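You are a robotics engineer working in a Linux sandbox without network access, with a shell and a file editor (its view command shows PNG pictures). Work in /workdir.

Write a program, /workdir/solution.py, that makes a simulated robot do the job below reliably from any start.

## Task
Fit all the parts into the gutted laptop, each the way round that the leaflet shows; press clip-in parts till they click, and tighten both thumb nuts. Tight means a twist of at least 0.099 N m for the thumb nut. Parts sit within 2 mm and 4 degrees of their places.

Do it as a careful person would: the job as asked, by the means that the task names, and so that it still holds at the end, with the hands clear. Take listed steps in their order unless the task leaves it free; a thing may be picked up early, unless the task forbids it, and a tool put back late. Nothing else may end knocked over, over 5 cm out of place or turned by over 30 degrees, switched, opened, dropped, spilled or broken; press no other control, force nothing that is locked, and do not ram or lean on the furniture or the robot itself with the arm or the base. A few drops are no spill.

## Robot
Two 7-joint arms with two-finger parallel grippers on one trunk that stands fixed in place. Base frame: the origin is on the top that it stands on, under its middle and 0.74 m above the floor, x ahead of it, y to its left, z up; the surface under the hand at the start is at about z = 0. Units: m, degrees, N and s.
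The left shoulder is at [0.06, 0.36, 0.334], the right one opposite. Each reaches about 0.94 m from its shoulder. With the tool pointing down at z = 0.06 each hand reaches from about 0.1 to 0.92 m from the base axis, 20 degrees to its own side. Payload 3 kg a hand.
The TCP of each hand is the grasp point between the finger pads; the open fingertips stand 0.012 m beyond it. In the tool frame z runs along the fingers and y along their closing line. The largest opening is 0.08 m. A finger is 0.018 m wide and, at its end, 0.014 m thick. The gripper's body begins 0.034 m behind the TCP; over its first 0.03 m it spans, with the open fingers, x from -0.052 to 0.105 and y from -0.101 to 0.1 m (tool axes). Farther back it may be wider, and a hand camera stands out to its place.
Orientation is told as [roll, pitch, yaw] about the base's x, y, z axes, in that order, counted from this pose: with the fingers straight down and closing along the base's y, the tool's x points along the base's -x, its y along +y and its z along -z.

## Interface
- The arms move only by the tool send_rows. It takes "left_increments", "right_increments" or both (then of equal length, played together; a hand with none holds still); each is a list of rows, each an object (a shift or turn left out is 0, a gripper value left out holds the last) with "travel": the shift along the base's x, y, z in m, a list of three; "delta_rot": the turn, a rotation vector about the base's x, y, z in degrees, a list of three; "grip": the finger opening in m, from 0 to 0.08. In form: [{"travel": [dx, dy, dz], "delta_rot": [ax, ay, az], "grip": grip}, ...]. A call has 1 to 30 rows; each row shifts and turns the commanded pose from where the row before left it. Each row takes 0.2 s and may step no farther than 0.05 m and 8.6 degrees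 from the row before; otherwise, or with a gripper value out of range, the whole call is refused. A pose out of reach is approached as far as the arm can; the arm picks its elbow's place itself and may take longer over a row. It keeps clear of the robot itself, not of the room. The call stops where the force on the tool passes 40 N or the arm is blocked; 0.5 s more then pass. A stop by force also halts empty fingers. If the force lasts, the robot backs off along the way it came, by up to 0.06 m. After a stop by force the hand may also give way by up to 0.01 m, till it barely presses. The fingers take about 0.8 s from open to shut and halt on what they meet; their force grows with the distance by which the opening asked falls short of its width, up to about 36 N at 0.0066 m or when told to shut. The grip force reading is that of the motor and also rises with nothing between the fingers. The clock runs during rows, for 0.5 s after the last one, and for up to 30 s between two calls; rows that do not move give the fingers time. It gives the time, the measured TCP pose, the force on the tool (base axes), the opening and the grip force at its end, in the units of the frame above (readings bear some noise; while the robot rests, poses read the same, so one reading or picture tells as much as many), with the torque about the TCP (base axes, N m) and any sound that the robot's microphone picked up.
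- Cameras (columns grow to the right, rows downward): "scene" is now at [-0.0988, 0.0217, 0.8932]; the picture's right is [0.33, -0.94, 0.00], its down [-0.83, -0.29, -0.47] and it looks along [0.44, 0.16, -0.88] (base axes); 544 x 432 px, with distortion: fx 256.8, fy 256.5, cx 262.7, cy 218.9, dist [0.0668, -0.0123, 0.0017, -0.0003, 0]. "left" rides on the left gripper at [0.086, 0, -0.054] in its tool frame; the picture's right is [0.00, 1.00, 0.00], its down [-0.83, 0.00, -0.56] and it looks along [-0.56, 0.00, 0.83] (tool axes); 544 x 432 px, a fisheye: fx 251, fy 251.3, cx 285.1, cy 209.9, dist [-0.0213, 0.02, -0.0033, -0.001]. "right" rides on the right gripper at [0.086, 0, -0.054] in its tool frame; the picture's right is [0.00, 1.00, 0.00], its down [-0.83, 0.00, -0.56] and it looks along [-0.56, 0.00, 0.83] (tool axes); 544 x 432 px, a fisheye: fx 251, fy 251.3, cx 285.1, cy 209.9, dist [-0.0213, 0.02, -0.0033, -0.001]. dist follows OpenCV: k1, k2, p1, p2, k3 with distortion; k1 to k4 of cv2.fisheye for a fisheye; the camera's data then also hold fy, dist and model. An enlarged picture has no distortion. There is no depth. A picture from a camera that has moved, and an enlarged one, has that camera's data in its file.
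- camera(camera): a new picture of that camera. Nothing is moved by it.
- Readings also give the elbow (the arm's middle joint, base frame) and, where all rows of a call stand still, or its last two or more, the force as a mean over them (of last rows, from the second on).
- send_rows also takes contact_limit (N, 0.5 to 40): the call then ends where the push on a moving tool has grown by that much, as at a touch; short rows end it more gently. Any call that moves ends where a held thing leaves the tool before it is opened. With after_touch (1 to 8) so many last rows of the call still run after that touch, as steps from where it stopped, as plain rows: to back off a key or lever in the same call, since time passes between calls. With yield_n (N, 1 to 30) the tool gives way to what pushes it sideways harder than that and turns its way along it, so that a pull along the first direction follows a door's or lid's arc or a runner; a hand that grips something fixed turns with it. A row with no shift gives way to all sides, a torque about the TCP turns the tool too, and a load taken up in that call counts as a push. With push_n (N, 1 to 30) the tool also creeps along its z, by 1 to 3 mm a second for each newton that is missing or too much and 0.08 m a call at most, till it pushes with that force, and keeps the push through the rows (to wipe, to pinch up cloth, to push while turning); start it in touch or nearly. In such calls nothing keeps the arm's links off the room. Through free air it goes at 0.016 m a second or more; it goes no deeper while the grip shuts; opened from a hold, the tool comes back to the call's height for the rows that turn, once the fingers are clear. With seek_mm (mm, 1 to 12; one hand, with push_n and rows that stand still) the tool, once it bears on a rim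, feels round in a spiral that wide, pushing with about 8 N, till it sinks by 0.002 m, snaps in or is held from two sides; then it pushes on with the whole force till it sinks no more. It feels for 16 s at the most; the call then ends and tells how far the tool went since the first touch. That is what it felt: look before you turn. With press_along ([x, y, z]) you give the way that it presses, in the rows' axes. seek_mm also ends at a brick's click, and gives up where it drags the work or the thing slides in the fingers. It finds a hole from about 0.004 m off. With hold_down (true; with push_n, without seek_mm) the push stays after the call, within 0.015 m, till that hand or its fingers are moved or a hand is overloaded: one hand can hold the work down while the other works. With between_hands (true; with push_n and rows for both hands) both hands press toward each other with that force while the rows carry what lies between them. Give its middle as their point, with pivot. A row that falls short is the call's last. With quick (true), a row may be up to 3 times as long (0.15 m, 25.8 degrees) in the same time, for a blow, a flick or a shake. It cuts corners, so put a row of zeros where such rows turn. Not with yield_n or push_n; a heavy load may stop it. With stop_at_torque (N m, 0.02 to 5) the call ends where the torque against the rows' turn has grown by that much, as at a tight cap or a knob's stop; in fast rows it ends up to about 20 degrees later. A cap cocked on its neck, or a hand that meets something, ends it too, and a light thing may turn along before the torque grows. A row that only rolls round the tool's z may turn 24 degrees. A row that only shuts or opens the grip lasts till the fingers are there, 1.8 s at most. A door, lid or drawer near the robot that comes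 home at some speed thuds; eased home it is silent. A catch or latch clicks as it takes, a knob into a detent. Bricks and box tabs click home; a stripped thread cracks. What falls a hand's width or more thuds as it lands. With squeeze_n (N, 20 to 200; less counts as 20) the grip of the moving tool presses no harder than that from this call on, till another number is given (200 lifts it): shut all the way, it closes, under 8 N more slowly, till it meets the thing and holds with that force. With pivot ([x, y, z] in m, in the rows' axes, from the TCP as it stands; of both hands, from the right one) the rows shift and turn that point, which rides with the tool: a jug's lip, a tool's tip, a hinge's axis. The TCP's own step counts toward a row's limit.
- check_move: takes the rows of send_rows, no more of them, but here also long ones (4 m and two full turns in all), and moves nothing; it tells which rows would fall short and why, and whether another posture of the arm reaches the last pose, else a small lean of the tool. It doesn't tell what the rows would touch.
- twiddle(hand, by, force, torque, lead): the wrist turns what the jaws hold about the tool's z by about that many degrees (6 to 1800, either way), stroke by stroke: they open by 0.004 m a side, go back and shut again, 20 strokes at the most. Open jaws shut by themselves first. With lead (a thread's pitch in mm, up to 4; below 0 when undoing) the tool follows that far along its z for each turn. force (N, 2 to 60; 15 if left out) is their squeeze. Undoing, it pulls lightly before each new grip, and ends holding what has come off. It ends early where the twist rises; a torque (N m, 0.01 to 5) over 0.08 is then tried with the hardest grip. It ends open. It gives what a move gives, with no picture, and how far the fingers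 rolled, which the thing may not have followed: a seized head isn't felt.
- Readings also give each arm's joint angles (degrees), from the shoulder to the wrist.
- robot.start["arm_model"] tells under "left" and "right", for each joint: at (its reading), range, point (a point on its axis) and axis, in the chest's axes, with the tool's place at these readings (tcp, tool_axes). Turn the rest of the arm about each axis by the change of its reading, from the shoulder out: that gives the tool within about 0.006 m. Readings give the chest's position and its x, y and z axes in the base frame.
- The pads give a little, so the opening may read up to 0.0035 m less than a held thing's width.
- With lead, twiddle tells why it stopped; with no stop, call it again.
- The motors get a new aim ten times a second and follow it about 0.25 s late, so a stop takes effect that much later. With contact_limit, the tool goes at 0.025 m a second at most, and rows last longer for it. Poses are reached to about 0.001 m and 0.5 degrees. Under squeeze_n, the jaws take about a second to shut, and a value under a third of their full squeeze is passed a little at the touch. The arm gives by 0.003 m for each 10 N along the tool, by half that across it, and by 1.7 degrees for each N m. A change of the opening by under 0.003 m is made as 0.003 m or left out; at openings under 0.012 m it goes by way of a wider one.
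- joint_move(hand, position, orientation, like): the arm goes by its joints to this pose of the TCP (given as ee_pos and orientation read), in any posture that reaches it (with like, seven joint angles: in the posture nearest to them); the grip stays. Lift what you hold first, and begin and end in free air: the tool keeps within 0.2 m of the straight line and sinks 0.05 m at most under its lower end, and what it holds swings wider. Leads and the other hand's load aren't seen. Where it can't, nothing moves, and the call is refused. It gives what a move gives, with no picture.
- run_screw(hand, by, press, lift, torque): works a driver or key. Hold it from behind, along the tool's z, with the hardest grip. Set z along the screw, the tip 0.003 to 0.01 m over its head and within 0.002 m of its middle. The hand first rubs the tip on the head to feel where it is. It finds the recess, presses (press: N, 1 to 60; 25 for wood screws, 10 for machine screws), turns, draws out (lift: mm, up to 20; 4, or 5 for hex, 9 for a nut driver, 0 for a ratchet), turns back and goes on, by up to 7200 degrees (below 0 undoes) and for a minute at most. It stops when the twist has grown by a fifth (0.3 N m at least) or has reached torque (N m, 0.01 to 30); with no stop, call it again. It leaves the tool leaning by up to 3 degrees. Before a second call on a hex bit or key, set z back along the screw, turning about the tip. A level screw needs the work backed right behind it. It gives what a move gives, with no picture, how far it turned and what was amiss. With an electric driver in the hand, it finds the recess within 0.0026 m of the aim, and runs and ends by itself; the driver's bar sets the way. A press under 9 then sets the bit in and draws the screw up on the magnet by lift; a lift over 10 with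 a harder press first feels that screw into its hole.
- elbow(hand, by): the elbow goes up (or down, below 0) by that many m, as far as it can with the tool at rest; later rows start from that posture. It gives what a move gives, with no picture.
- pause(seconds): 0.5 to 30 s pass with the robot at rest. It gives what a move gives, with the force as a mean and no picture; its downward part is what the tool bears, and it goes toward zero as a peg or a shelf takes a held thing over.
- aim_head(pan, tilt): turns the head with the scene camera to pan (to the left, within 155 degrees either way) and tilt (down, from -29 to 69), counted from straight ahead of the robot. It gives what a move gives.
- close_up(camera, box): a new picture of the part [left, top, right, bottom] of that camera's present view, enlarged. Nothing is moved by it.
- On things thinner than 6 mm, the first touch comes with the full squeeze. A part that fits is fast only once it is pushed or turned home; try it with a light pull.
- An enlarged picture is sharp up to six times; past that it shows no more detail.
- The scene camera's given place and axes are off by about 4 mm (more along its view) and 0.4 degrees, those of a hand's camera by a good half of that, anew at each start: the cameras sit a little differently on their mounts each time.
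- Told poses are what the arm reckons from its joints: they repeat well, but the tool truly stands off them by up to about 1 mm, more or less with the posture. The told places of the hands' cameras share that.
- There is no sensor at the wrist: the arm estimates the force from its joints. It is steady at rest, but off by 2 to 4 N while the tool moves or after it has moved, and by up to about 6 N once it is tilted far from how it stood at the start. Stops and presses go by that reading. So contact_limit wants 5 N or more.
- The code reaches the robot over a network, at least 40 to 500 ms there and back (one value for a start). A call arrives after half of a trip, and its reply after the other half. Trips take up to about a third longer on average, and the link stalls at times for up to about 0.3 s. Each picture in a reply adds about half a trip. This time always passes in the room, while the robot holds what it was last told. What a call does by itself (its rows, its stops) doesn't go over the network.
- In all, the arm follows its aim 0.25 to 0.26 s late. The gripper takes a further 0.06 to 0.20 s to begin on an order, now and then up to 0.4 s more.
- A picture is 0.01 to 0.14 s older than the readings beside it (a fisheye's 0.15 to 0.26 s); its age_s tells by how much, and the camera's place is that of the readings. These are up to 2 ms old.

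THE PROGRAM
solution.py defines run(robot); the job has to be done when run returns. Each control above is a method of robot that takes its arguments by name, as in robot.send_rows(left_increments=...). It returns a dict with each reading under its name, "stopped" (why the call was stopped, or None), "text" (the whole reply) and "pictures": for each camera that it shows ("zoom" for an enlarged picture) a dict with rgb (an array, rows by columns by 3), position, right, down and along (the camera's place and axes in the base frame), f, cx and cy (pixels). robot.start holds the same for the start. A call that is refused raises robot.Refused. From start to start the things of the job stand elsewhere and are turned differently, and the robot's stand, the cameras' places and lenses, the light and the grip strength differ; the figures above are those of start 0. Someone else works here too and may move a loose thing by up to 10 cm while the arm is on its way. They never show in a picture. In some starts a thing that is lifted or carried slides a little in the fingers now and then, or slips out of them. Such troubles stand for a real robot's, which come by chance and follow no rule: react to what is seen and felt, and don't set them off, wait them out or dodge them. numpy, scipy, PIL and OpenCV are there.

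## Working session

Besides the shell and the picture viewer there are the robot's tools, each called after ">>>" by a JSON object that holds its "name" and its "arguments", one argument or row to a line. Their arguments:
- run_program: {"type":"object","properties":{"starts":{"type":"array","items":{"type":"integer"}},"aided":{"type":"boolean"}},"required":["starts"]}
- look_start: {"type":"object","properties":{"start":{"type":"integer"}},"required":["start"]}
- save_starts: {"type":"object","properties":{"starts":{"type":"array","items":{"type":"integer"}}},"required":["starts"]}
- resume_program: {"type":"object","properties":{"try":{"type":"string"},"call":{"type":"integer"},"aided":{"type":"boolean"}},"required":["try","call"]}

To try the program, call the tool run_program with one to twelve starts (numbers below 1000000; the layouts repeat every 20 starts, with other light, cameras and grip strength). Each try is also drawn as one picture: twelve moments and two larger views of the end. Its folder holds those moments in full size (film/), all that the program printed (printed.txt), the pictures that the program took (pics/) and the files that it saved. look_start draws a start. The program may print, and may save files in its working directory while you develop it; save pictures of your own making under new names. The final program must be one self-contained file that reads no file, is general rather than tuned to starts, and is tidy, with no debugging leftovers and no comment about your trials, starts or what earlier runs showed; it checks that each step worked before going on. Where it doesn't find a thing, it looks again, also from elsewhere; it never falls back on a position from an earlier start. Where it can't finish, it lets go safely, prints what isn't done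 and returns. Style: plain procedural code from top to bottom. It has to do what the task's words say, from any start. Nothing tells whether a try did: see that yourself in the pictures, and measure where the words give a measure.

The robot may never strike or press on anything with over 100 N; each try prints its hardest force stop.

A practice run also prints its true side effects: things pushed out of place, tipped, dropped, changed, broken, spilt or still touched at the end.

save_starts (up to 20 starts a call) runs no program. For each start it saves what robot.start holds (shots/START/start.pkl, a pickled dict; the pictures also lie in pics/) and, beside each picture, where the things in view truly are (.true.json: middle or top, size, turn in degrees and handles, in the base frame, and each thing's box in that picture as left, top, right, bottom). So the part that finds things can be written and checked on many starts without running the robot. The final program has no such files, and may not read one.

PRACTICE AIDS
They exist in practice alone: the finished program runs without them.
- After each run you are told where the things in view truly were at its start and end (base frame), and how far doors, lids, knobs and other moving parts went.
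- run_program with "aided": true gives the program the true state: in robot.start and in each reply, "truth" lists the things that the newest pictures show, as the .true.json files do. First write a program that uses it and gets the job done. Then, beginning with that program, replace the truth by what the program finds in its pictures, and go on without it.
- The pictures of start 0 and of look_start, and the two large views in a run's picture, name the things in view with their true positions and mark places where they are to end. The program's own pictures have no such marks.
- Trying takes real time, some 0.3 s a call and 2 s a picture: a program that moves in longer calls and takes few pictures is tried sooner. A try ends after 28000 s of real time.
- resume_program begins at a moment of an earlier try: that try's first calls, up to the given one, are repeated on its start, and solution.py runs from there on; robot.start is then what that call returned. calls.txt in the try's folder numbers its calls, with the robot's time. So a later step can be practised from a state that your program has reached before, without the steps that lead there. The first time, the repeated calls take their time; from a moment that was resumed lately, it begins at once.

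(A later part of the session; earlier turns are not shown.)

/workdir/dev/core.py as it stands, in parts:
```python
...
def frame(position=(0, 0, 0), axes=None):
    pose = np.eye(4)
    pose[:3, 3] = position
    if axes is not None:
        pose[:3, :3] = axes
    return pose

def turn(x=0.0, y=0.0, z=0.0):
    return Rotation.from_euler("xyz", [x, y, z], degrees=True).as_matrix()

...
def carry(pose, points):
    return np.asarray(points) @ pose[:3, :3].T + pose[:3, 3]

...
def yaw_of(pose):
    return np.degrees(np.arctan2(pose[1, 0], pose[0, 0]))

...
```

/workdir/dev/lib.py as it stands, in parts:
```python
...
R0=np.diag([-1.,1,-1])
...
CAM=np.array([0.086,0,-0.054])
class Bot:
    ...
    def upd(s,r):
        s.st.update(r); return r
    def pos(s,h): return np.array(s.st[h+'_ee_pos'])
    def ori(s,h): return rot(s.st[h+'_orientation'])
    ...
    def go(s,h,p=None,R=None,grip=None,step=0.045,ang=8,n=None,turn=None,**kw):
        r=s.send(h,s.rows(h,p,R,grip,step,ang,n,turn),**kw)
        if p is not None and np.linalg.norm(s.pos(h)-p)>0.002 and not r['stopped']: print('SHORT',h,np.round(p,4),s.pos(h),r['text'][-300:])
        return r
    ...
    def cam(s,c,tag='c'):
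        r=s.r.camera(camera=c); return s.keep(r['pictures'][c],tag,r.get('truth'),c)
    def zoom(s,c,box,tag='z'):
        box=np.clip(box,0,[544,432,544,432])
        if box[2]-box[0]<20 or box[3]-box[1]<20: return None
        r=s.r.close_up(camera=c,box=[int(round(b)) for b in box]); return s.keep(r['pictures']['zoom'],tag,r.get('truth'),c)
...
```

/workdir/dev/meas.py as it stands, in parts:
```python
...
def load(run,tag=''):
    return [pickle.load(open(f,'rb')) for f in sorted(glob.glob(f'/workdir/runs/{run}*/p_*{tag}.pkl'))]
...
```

```bash
cd /workdir/dev; cat > kin.py <<'E'
from core import *
ARM={}
def load_arms(start):
    for hand,m in start['arm_model'].items():
        chest=frame(start['chest position'],np.array(start['chest axes']).T)
        axes=np.array(m['axis'])@chest[:3,:3].T
        ARM[hand]=dict(at=np.array(m['at']),range=np.array(m['range']),points=carry(chest,m['point']),axes=axes/np.linalg.norm(axes,axis=1)[:,None],
            tool=chest@frame(m['tcp'],Rotation.from_matrix(np.array(m['tool_axes']).T).as_matrix()))
def chain(hand,q):
    arm=ARM[hand]; turns=Rotation.from_rotvec(arm['axes']*(q-arm['at'])[:,None],degrees=True).as_matrix()
    pose=np.eye(4); points=np.empty((7,3)); axes=np.empty((7,3))
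    for i in range(7):
        p=arm['points'][i]; points[i]=pose[:3,:3]@p+pose[:3,3]; axes[i]=pose[:3,:3]@arm['axes'][i]
        pose=pose@frame(p-turns[i]@p,turns[i])
    return points,axes,pose@arm['tool']
def solve(hand,pose,q,free=6):
    q=np.array(q,float)
    for _ in range(30):
        points,axes,tool=chain(hand,q)
        miss=np.r_[pose[:3,3]-tool[:3,3],0.3*Rotation.from_matrix(pose[:3,:3]@tool[:3,:3].T).as_rotvec()]
        if np.linalg.norm(miss)<2e-4: return q
        J=np.c_[np.cross(axes,tool[:3,3]-points),0.3*axes].T[:,:free]
        step=np.degrees(np.linalg.solve(J.T@J+(1e-5+0.02*miss@miss)*np.eye(free),J.T@miss))
        q[:free]+=step*min(1,25/np.abs(step).max())
    return None
def upright(x,y,z,yaw,pitch=0): return frame((x,y,z),turn(z=yaw)@turn(y=pitch)@np.diag([-1.,1,-1]))
if __name__=='__main__':
    import pickle,time
    load_arms(pickle.load(open('/workdir/shots/0/start.pkl','rb')))
    for z in (0.03,0.1):
      for r in (0.18,0.2,0.22,0.24,0.26,0.28,0.35):
        q=np.array([0,10,0,160,0,5,0.])
        for phi in range(0,121,15):
            q[6]=phi; t=time.time()
            s=solve('right',upright(0.06+r,-0.36,z,0),q)
            if s is not None:
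                q=s.copy(); P=chain('right',q)[0]-[0.06,-0.36,0]
                if phi%30==0: print(z,r,phi,np.round(q),'elbow',np.round(P[3],2),'wrist',np.round(P[4],2),round(np.hypot(*P[4,:2]),3))
E
python3 kin.py
```

```text
0.03 0.18 0 [  0.  12.   0. 188.   0. -20.   0.] elbow [ 0.15 -0.    0.63] wrist [ 0.09 -0.    0.24] 0.092
0.03 0.18 30 [ 40.  20. -51. 185. -42. -24.  30.] elbow [0.16 0.05 0.61] wrist [ 0.1  -0.04  0.24] 0.113
0.03 0.18 60 [ 59.  44. -66. 179. -66. -43.  60.] elbow [0.19 0.17 0.54] wrist [ 0.14 -0.08  0.24] 0.156
0.03 0.18 90 [ 83.  97. -61. 172. -60. -93.  90.] elbow [0.11 0.3  0.25] wrist [ 0.18 -0.09  0.24] 0.2
0.03 0.18 120 [ 108.  133.  -49.  166.  -41. -123.  120.] elbow [-0.    0.2   0.08] wrist [ 0.22 -0.08  0.24] 0.237
0.03 0.2 0 [  0.  11.   0. 185.   0. -16.   0.] elbow [ 0.14 -0.    0.63] wrist [ 0.11 -0.    0.24] 0.112
0.03 0.2 30 [ 36.  17. -48. 183. -42. -19.  30.] elbow [0.15 0.04 0.62] wrist [ 0.12 -0.04  0.24] 0.131
0.03 0.2 60 [ 54.  35. -65. 176. -70. -34.  60.] elbow [0.18 0.13 0.57] wrist [ 0.16 -0.08  0.24] 0.174
0.03 0.2 90 [ 80.  94. -65. 169. -64. -90.  90.] elbow [0.13 0.3  0.28] wrist [ 0.2  -0.09  0.24] 0.219
0.03 0.2 120 [ 104.  134.  -53.  163.  -43. -123.  120.] elbow [0.02 0.2  0.08] wrist [ 0.24 -0.08  0.24] 0.256
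0.03 0.22 0 [  0.  11.   0. 183.   0. -13.   0.] elbow [ 0.14 -0.    0.63] wrist [ 0.13 -0.    0.24] 0.132
0.03 0.22 30 [ 30.  15. -41. 180. -42. -15.  30.] elbow [0.15 0.02 0.62] wrist [ 0.14 -0.04  0.24] 0.15
0.03 0.22 60 [ 47.  27. -60. 174. -72. -25.  60.] elbow [0.18 0.08 0.6 ] wrist [ 0.18 -0.08  0.24] 0.192
0.03 0.22 90 [ 77.  90. -67. 166. -68. -85.  90.] elbow [0.14 0.29 0.3 ] wrist [ 0.22 -0.09  0.24] 0.237
0.03 0.22 120 [ 100.  135.  -58.  160.  -45. -122.  120.] elbow [0.04 0.2  0.08] wrist [ 0.26 -0.08  0.24] 0.275
0.03 0.24 0 [  0.  11.   0. 180.   0. -10.   0.] elbow [ 0.14 -0.    0.63] wrist [ 0.15 -0.    0.24] 0.152
0.03 0.24 30 [ 21.  13. -33. 177. -41. -11.  30.] elbow [0.15 0.01 0.63] wrist [ 0.16 -0.04  0.24] 0.17
0.03 0.24 60 [ 32.  19. -48. 171. -75. -15.  60.] elbow [0.17 0.03 0.61] wrist [ 0.2  -0.08  0.24] 0.21
0.03 0.24 90 [ 74.  84. -70. 163. -72. -79.  90.] elbow [0.16 0.28 0.34] wrist [ 0.24 -0.09  0.24] 0.256
0.03 0.24 120 [  96.  135.  -63.  157.  -47. -122.  120.] elbow [0.05 0.2  0.08] wrist [ 0.28 -0.08  0.24] 0.294
0.03 0.26 0 [  0.  11.   0. 177.   0.  -8.   0.] elbow [ 0.14 -0.    0.63] wrist [ 0.17 -0.    0.24] 0.172
0.03 0.26 30 [ 12.  13. -23. 174. -41.  -8.  30.] elbow [ 0.15 -0.    0.63] wrist [ 0.18 -0.04  0.24] 0.189
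0.03 0.26 60 [  3.  14. -21. 168. -77.  -5.  60.] elbow [ 0.15 -0.02  0.62] wrist [ 0.22 -0.08  0.24] 0.229
0.03 0.26 90 [  23.   21.  -39.  160. -104.  -13.   90.] elbow [0.18 0.02 0.61] wrist [ 0.26 -0.09  0.24] 0.275
0.03 0.26 120 [  12.   21.  -25.  153. -131.  -11.  120.] elbow [0.19 0.   0.6 ] wrist [ 0.3  -0.08  0.24] 0.313
0.03 0.28 0 [  0.  12.  -0. 174.   0.  -5.   0.] elbow [ 0.14 -0.    0.63] wrist [ 0.19 -0.    0.24] 0.192
0.03 0.28 30 [  2.  13. -13. 171. -41.  -4.  30.] elbow [ 0.15 -0.01  0.62] wrist [ 0.2  -0.04  0.24] 0.208
0.03 0.28 60 [-39.  15.  19. 165. -80.   5.  60.] elbow [ 0.14 -0.08  0.62] wrist [ 0.24 -0.08  0.24] 0.248
0.03 0.28 90 [ 42.  32. -55. 157. -97. -26.  90.] elbow [0.2  0.09 0.58] wrist [ 0.28 -0.09  0.24] 0.294
0.03 0.28 120 [  18.   23.  -30.  150. -129.  -15.  120.] elbow [0.19 0.02 0.6 ] wrist [ 0.32 -0.08  0.24] 0.333
0.03 0.35 0 [  0.  15.  -0. 162.   0.   2.   0.] elbow [ 0.16 -0.    0.62] wrist [ 0.26 -0.    0.24] 0.262
0.03 0.35 30 [-22.  17.  12. 160. -40.   5.  30.] elbow [ 0.16 -0.05  0.61] wrist [ 0.27 -0.04  0.24] 0.277
0.03 0.35 120 [  32.   35.  -43.  137. -122.  -27.  120.] elbow [0.23 0.08 0.56] wrist [ 0.39 -0.08  0.24] 0.401
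0.1 0.18 0 [  0. -36.   0. 196.   0.  20.   0.] elbow [-0.12 -0.    0.64] wrist [ 0.09 -0.    0.31] 0.092
0.1 0.18 30 [ 13. -37. -49. 191. -64.  31.  30.] elbow [-0.13 -0.09  0.62] wrist [ 0.1  -0.04  0.31] 0.113
0.1 0.18 90 [  83.   36. -101.  176. -107.  -37.   90.] elbow [0.1  0.16 0.6 ] wrist [ 0.18 -0.09  0.31] 0.2
0.1 0.18 120 [  91.   15. -107.  170. -135.  -21.  120.] elbow [0.08 0.06 0.65] wrist [ 0.22 -0.08  0.31] 0.237
0.1 0.2 0 [  0. -28.   0. 192.   0.  17.   0.] elbow [-0.08 -0.    0.65] wrist [ 0.11 -0.    0.31] 0.112
0.1 0.2 30 [ 16. -29. -44. 188. -56.  24.  30.] elbow [-0.08 -0.08  0.64] wrist [ 0.12 -0.04  0.31] 0.131
0.1 0.2 90 [  80.   44.  -95.  173. -102.  -45.   90.] elbow [0.12 0.19 0.57] wrist [ 0.2  -0.09  0.31] 0.219
0.1 0.2 120 [  82.   16.  -97.  166. -133.  -22.  120.] elbow [0.09 0.07 0.64] wrist [ 0.24 -0.08  0.31] 0.256
0.1 0.22 0 [  0. -23.   0. 188.   0.  15.   0.] elbow [-0.05 -0.    0.66] wrist [ 0.13 -0.    0.31] 0.132
0.1 0.22 30 [ 21. -24. -44. 185. -52.  21.  30.] elbow [-0.05 -0.08  0.65] wrist [ 0.14 -0.04  0.31] 0.15
0.1 0.22 90 [ 77.  56. -90. 169. -97. -57.  90.] elbow [0.14 0.24 0.51] wrist [ 0.22 -0.09  0.31] 0.237
0.1 0.22 120 [  74.   18.  -89.  163. -132.  -24.  120.] elbow [0.11 0.07 0.63] wrist [ 0.26 -0.08  0.31] 0.275
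0.1 0.24 0 [  0. -18.   0. 184.   0.  14.   0.] elbow [-0.02 -0.    0.66] wrist [ 0.15 -0.    0.31] 0.152
0.1 0.24 30 [ 27. -21. -47. 181. -49.  20.  30.] elbow [-0.02 -0.08  0.65] wrist [ 0.16 -0.04  0.31] 0.17
0.1 0.24 120 [  69.   20.  -82.  159. -130.  -27.  120.] elbow [0.12 0.08 0.63] wrist [ 0.28 -0.08  0.31] 0.294
0.1 0.26 0 [  0. -14.   0. 181.   0.  14.   0.] elbow [ 0.   -0.    0.66] wrist [ 0.17 -0.    0.31] 0.172
0.1 0.26 30 [ 35. -18. -52. 178. -47.  20.  30.] elbow [-0.   -0.08  0.65] wrist [ 0.18 -0.04  0.31] 0.189
0.1 0.26 120 [  65.   23.  -78.  156. -128.  -29.  120.] elbow [0.13 0.09 0.62] wrist [ 0.3  -0.08  0.31] 0.313
0.1 0.28 0 [  0. -11.   0. 177.   0.  14.   0.] elbow [ 0.02 -0.    0.66] wrist [ 0.19 -0.    0.31] 0.192
0.1 0.28 30 [ 44. -16. -59. 174. -46.  20.  30.] elbow [ 0.02 -0.08  0.65] wrist [ 0.2  -0.04  0.31] 0.208
0.1 0.28 120 [  61.   26.  -74.  152. -127.  -32.  120.] elbow [0.15 0.1  0.61] wrist [ 0.32 -0.08  0.31] 0.333
0.1 0.35 0 [ -0.  -2.   0. 165.   0.  16.   0.] elbow [ 0.07 -0.    0.65] wrist [ 0.26 -0.    0.31] 0.262
0.1 0.35 30 [ 82. -15. -92. 162. -43.  23.  30.] elbow [ 0.07 -0.1   0.64] wrist [ 0.27 -0.04  0.31] 0.277
0.1 0.35 120 [ 236.  -39. -249.  140. -120.  -42.  120.] elbow [0.19 0.14 0.56] wrist [ 0.39 -0.08  0.31] 0.401
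```

```bash
cd /workdir; cat > solution.py <<'E'
import sys,time; sys.path.insert(0,'/workdir/dev')
from lib import *
import kin
from kin import *
def run(robot):
    b=Bot(robot); load_arms(robot.start)
    def jm(h,pose,show=False):
        base=ARM[h]['points'][0]; az=np.degrees(np.arctan2(*(pose[:2,3]-base[:2])[::-1])); s=ARM[h]['axes'][0][2]
        yaw=yaw_of(pose@frame(axes=R0))
        q=solve(h,pose,[s*az,10,0,120,0,50,s*((az-yaw+180)%360-180)],7)
        t=time.time(); t0=b.st['time_s']
        r=b.upd(robot.joint_move(hand=h,position=pose[:3,3].tolist(),orientation=Rot.from_matrix(pose[:3,:3]@R0).as_euler('xyz',degrees=True).tolist(),like=q.tolist()))
        b.cmd[h]=[b.pos(h),b.ori(h)]
        print(h,np.round(q),r[h+'_joint angles'],np.round(b.pos(h)-pose[:3,3],4),round(time.time()-t,2),round(r['time_s']-t0,2),r['stopped'])
        if show: print(r['text'])
    def over(h,x,y,yaw,z=0.45):
        p=upright(0,0,0,yaw,28); p[:3,3]=np.array([x,y,z])-p[:3,:3]@CAM; jm(h,p)
        b.zoom(h,[285-190,210-150,285+190,432],'survey')
    b.go('left',b.pos('left')+[0,0,0.08]); b.go('right',b.pos('right')+[0,0,0.08])
    over('right',0.42,-0.28,0)
    over('left',0.42,0.36,0)
    over('left',0.40,0.75,30)
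    over('left',0.15,0.78,80)
    over('right',0.42,0.0,30)
    over('right',0.18,0.08,70)
    over('right',0.36,-0.55,-30)
E
```

```text
(no output)
```

>>> {"name": "run_program", "arguments": {
  "starts": [9,15]
}}

```text
start 9: the program ran to its end; ended at 22 s after 16 calls; force stops 1, the hardest at 40 N; side effects: none; picture: runs/013_start9/film.png
truly, at the start (base frame, m): gutted laptop middle [0.318, 0.51, 0.009], turned -89.0 degrees; main board middle [0.148, 0.834, 0.016], turned -16.0 degrees; heat sink middle [0.41, 0.814, 0.009], turned -100.0 degrees; cooling fan middle [0.227, 0.99, 0.005], turned -127.0 degrees; port board middle [0.524, 0.023, 0.005], turned -128.0 degrees; laptop speaker middle [0.489, 0.323, 0.005], turned -77.0 degrees; laptop speaker middle [0.367, -0.024, 0.005], turned 92.0 degrees; processor middle [0.228, 0.169, 0.015], turned -95.0 degrees; ram module middle [0.229, 0.243, 0.016], turned -95.0 degrees; ram module middle [0.29, 0.238, 0.016], turned -95.0 degrees; solid state stick middle [0.284, 0.14, 0.016], turned -95.0 degrees; wifi card middle [0.223, 0.109, 0.016], turned -95.0 degrees; coin cell middle [0.274, 0.069, 0.016], turned -95.0 degrees; thumb nut middle [0.083, 0.496, 0.005], turned 141.0 degrees; thumb nut middle [0.443, 0.152, 0.005], turned 83.0 degrees; charging jack middle [0.439, 0.212, 0.006], turned -140.0 degrees
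truly, at the end (base frame, m): gutted laptop middle [0.318, 0.51, 0.009], turned -89.0 degrees; main board middle [0.148, 0.834, 0.016], turned -16.0 degrees; heat sink middle [0.41, 0.814, 0.009], turned -100.0 degrees; cooling fan middle [0.227, 0.99, 0.005], turned -127.0 degrees; port board middle [0.524, 0.023, 0.005], turned -128.0 degrees; laptop speaker middle [0.489, 0.323, 0.005], turned -77.0 degrees; laptop speaker middle [0.367, -0.024, 0.005], turned 92.0 degrees; processor middle [0.228, 0.169, 0.015], turned -95.0 degrees; ram module middle [0.229, 0.243, 0.016], turned -95.0 degrees; ram module middle [0.29, 0.238, 0.016], turned -95.0 degrees; solid state stick middle [0.284, 0.14, 0.016], turned -95.0 degrees; wifi card middle [0.223, 0.109, 0.016], turned -95.0 degrees; coin cell middle [0.274, 0.069, 0.016], turned -95.0 degrees; thumb nut middle [0.083, 0.496, 0.005], turned 141.0 degrees; thumb nut middle [0.443, 0.152, 0.005], turned 83.0 degrees; charging jack middle [0.439, 0.212, 0.006], turned -140.0 degrees
right [  9.  -6.  -0. 118.   4.  95.   8.] [16.4, -5.9, -7.2, 118.5, 3.6, 94.9, 8.5] [ 0.0002 -0.0002 -0.0002] 0.39 1.7 None
left [  0.  -7.  -0. 120.  -0.  95.   0.] [1.3, -6.8, -1.3, 119.4, -0.1, 95.5, 0.2] [ 0.0003  0.     -0.0001] 0.52 2.8 None
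left [-45.  20.   0.  84.  -7. 103. -14.] [-43.6, 20.5, -1.1, 84.1, -6.7, 102.6, -14.6] [ 0.0001 -0.0008 -0.0004] 0.6 3.2 None
left [-78.   5.  -0. 105.   1.  98.   1.] [-74.8, 4.9, -3.8, 105.3, 1.1, 97.6, 1.3] [-0.0006 -0.0009  0.0004] 0.41 2.2 None
right [ 42.  19.  -0.  86.   6. 102.  11.] [40.2, 19.5, 1.6, 85.4, 5.0, 102.7, 11.9] [ 0.0002 -0.0003  0.0002] 0.49 2.9 None
right [74. 10. -0. 99.  2. 99.  3.] [70.1, 9.8, 3.6, 99.0, 1.2, 99.2, 3.9] [ 0.0003 -0.0006  0.0002] 0.48 2.9 None
right [-32.  -8.   0. 121.  -1.  95.  -2.] [-23.7, -6.4, -1.4, 118.8, -0.8, 95.9, -1.1] [0.0288 0.0376 0.0015] 0.73 3.9 stopped (right hand): the force on the tool passed its limit at 40 N (the readings are from after the stop); the commanded pose is now the measured one

start 15: the program ran to its end; ended at 19 s after 16 calls; force stops 2, the hardest at 40 N; side effects: none; picture: runs/013_start15/film.png
truly, at the start (base frame, m): gutted laptop middle [0.282, 0.206, 0.009], turned -91.0 degrees; main board middle [0.275, 0.706, 0.015], turned 146.0 degrees; heat sink middle [0.331, 0.481, 0.009], turned -95.0 degrees; cooling fan middle [0.378, 0.694, 0.005], turned 7.0 degrees; port board middle [0.303, -0.131, 0.005], turned -106.0 degrees; laptop speaker middle [0.463, -0.188, 0.005], turned -49.0 degrees; laptop speaker middle [0.337, -0.037, 0.005], turned 159.0 degrees; processor middle [0.147, -0.118, 0.015], turned -92.0 degrees; ram module middle [0.144, -0.044, 0.016], turned -92.0 degrees; ram module middle [0.206, -0.045, 0.016], turned -92.0 degrees; solid state stick middle [0.205, -0.143, 0.016], turned -92.0 degrees; wifi card middle [0.146, -0.178, 0.016], turned -92.0 degrees; coin cell middle [0.199, -0.215, 0.016], turned -92.0 degrees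; thumb nut middle [0.512, -0.096, 0.005], turned -5.0 degrees; charging jack middle [-0.062, 0.09, 0.006], turned 42.0 degrees; hinge cover middle [0.403, -0.151, 0.005], turned 105.0 degrees
truly, at the end (base frame, m): gutted laptop middle [0.282, 0.206, 0.009], turned -91.0 degrees; main board middle [0.275, 0.706, 0.015], turned 146.0 degrees; heat sink middle [0.331, 0.481, 0.009], turned -95.0 degrees; cooling fan middle [0.378, 0.694, 0.005], turned 7.0 degrees; port board middle [0.303, -0.131, 0.005], turned -106.0 degrees; laptop speaker middle [0.463, -0.188, 0.005], turned -49.0 degrees; laptop speaker middle [0.337, -0.037, 0.005], turned 159.0 degrees; processor middle [0.147, -0.118, 0.015], turned -92.0 degrees; ram module middle [0.144, -0.044, 0.016], turned -92.0 degrees; ram module middle [0.206, -0.045, 0.016], turned -92.0 degrees; solid state stick middle [0.205, -0.143, 0.016], turned -92.0 degrees; wifi card middle [0.146, -0.178, 0.016], turned -92.0 degrees; coin cell middle [0.199, -0.215, 0.016], turned -92.0 degrees; thumb nut middle [0.512, -0.096, 0.005], turned -5.0 degrees; thumb nut middle [0.009, 0.175, 0.005], turned 88.0 degrees; charging jack middle [-0.062, 0.09, 0.006], turned 42.0 degrees
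right [  9.  -6.  -0. 118.   4.  95.   8.] [3.8, -6.0, 4.9, 118.6, 4.4, 94.9, 7.8] [ 0.0002  0.     -0.0002] 0.31 1.5 None
left [  0.  -7.  -0. 120.   0.  95.   0.] [5.6, -7.1, -5.6, 119.7, -0.2, 95.1, 0.3] [-0.0003  0.0005 -0.0001] 0.34 1.9 None
left [-45.  20.   0.  84.  -7. 103. -14.] [2.1, -4.6, -9.1, 116.1, -2.2, 96.7, -2.3] [ 0.036  -0.3549  0.0053] 0.47 2.5 stopped (left hand): the arm was blocked (hand on something outside); the commanded pose is now the measured one
left [-78.   5.  -0. 105.   1.  98.   1.] [-39.9, 0.1, -11.8, 111.0, 0.0, 97.7, 1.0] [ 0.1788 -0.1175  0.0031] 0.67 3.5 stopped (left hand): the arm was blocked (hand on something outside); the commanded pose is now the measured one
right [ 42.  19.  -0.  86.   6. 102.  11.] [9.2, 1.8, 9.7, 108.4, 4.7, 97.1, 9.0] [ 0.0299 -0.2175  0.0065] 0.31 1.7 stopped (right hand): the force on the tool passed its limit at 40 N (the readings are from after the stop); the commanded pose is now the measured one
right [74. 10. -0. 99.  2. 99.  3.] [67.5, 10.0, 6.6, 98.8, 1.0, 99.2, 4.1] [-0.0004  0.0004 -0.0001] 0.56 3.0 None
right [-32.  -8.   0. 120.  -1.  95.  -2.] [33.0, -0.6, -19.1, 111.6, -0.1, 97.0, 0.9] [0.091  0.3215 0.0036] 0.58 2.9 stopped (right hand): the force on the tool passed its limit at 40 N (the readings are from after the stop); the commanded pose is now the measured one
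```

View /workdir/runs/013_start15/film.png

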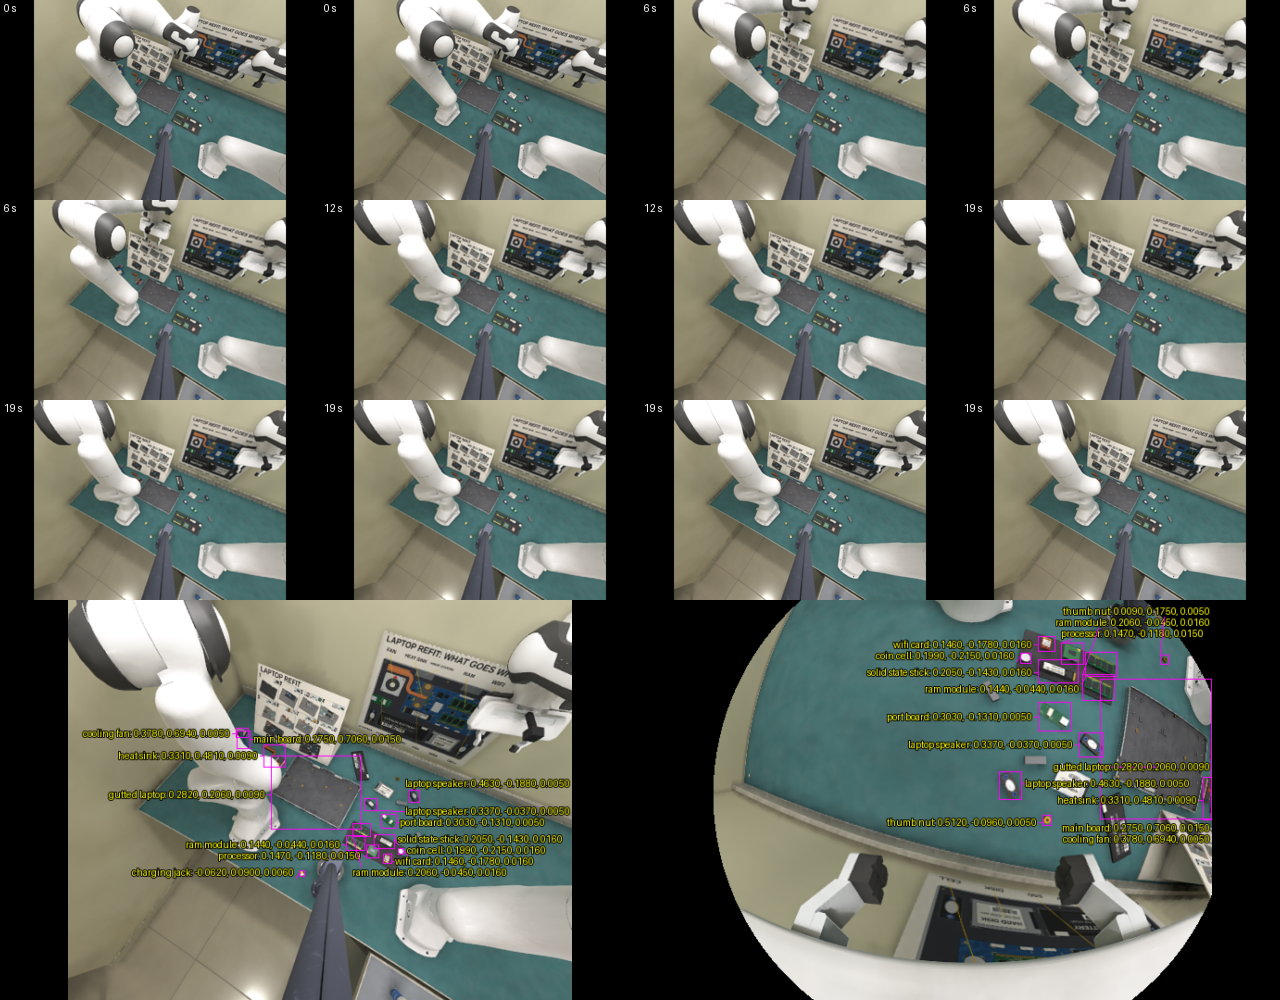

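View /workdir/runs/013_start9/film.png

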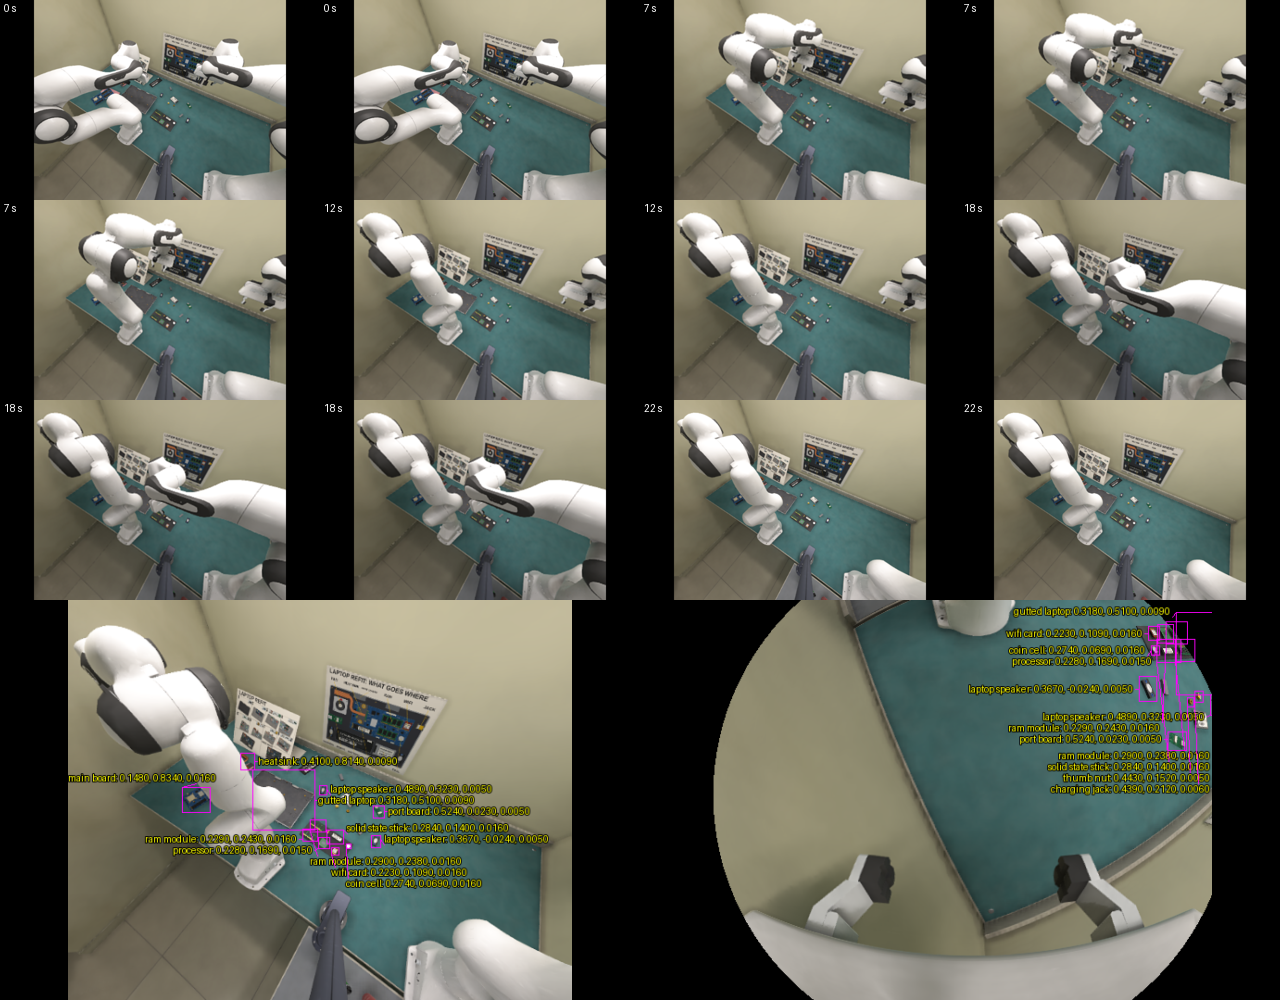

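```bash
cd /workdir; cat > solution.py <<'E'
import sys,time; sys.path.insert(0,'/workdir/dev')
from lib import *
def run(robot):
    b=Bot(robot)
    for pan,tilt in ((50,58),(0,62),(-45,62)):
        r=b.upd(robot.aim_head(pan=pan,tilt=tilt)); print(list(r.get('pictures',{})))
        b.cam('scene','head')
E
```

```text
(no output)
```

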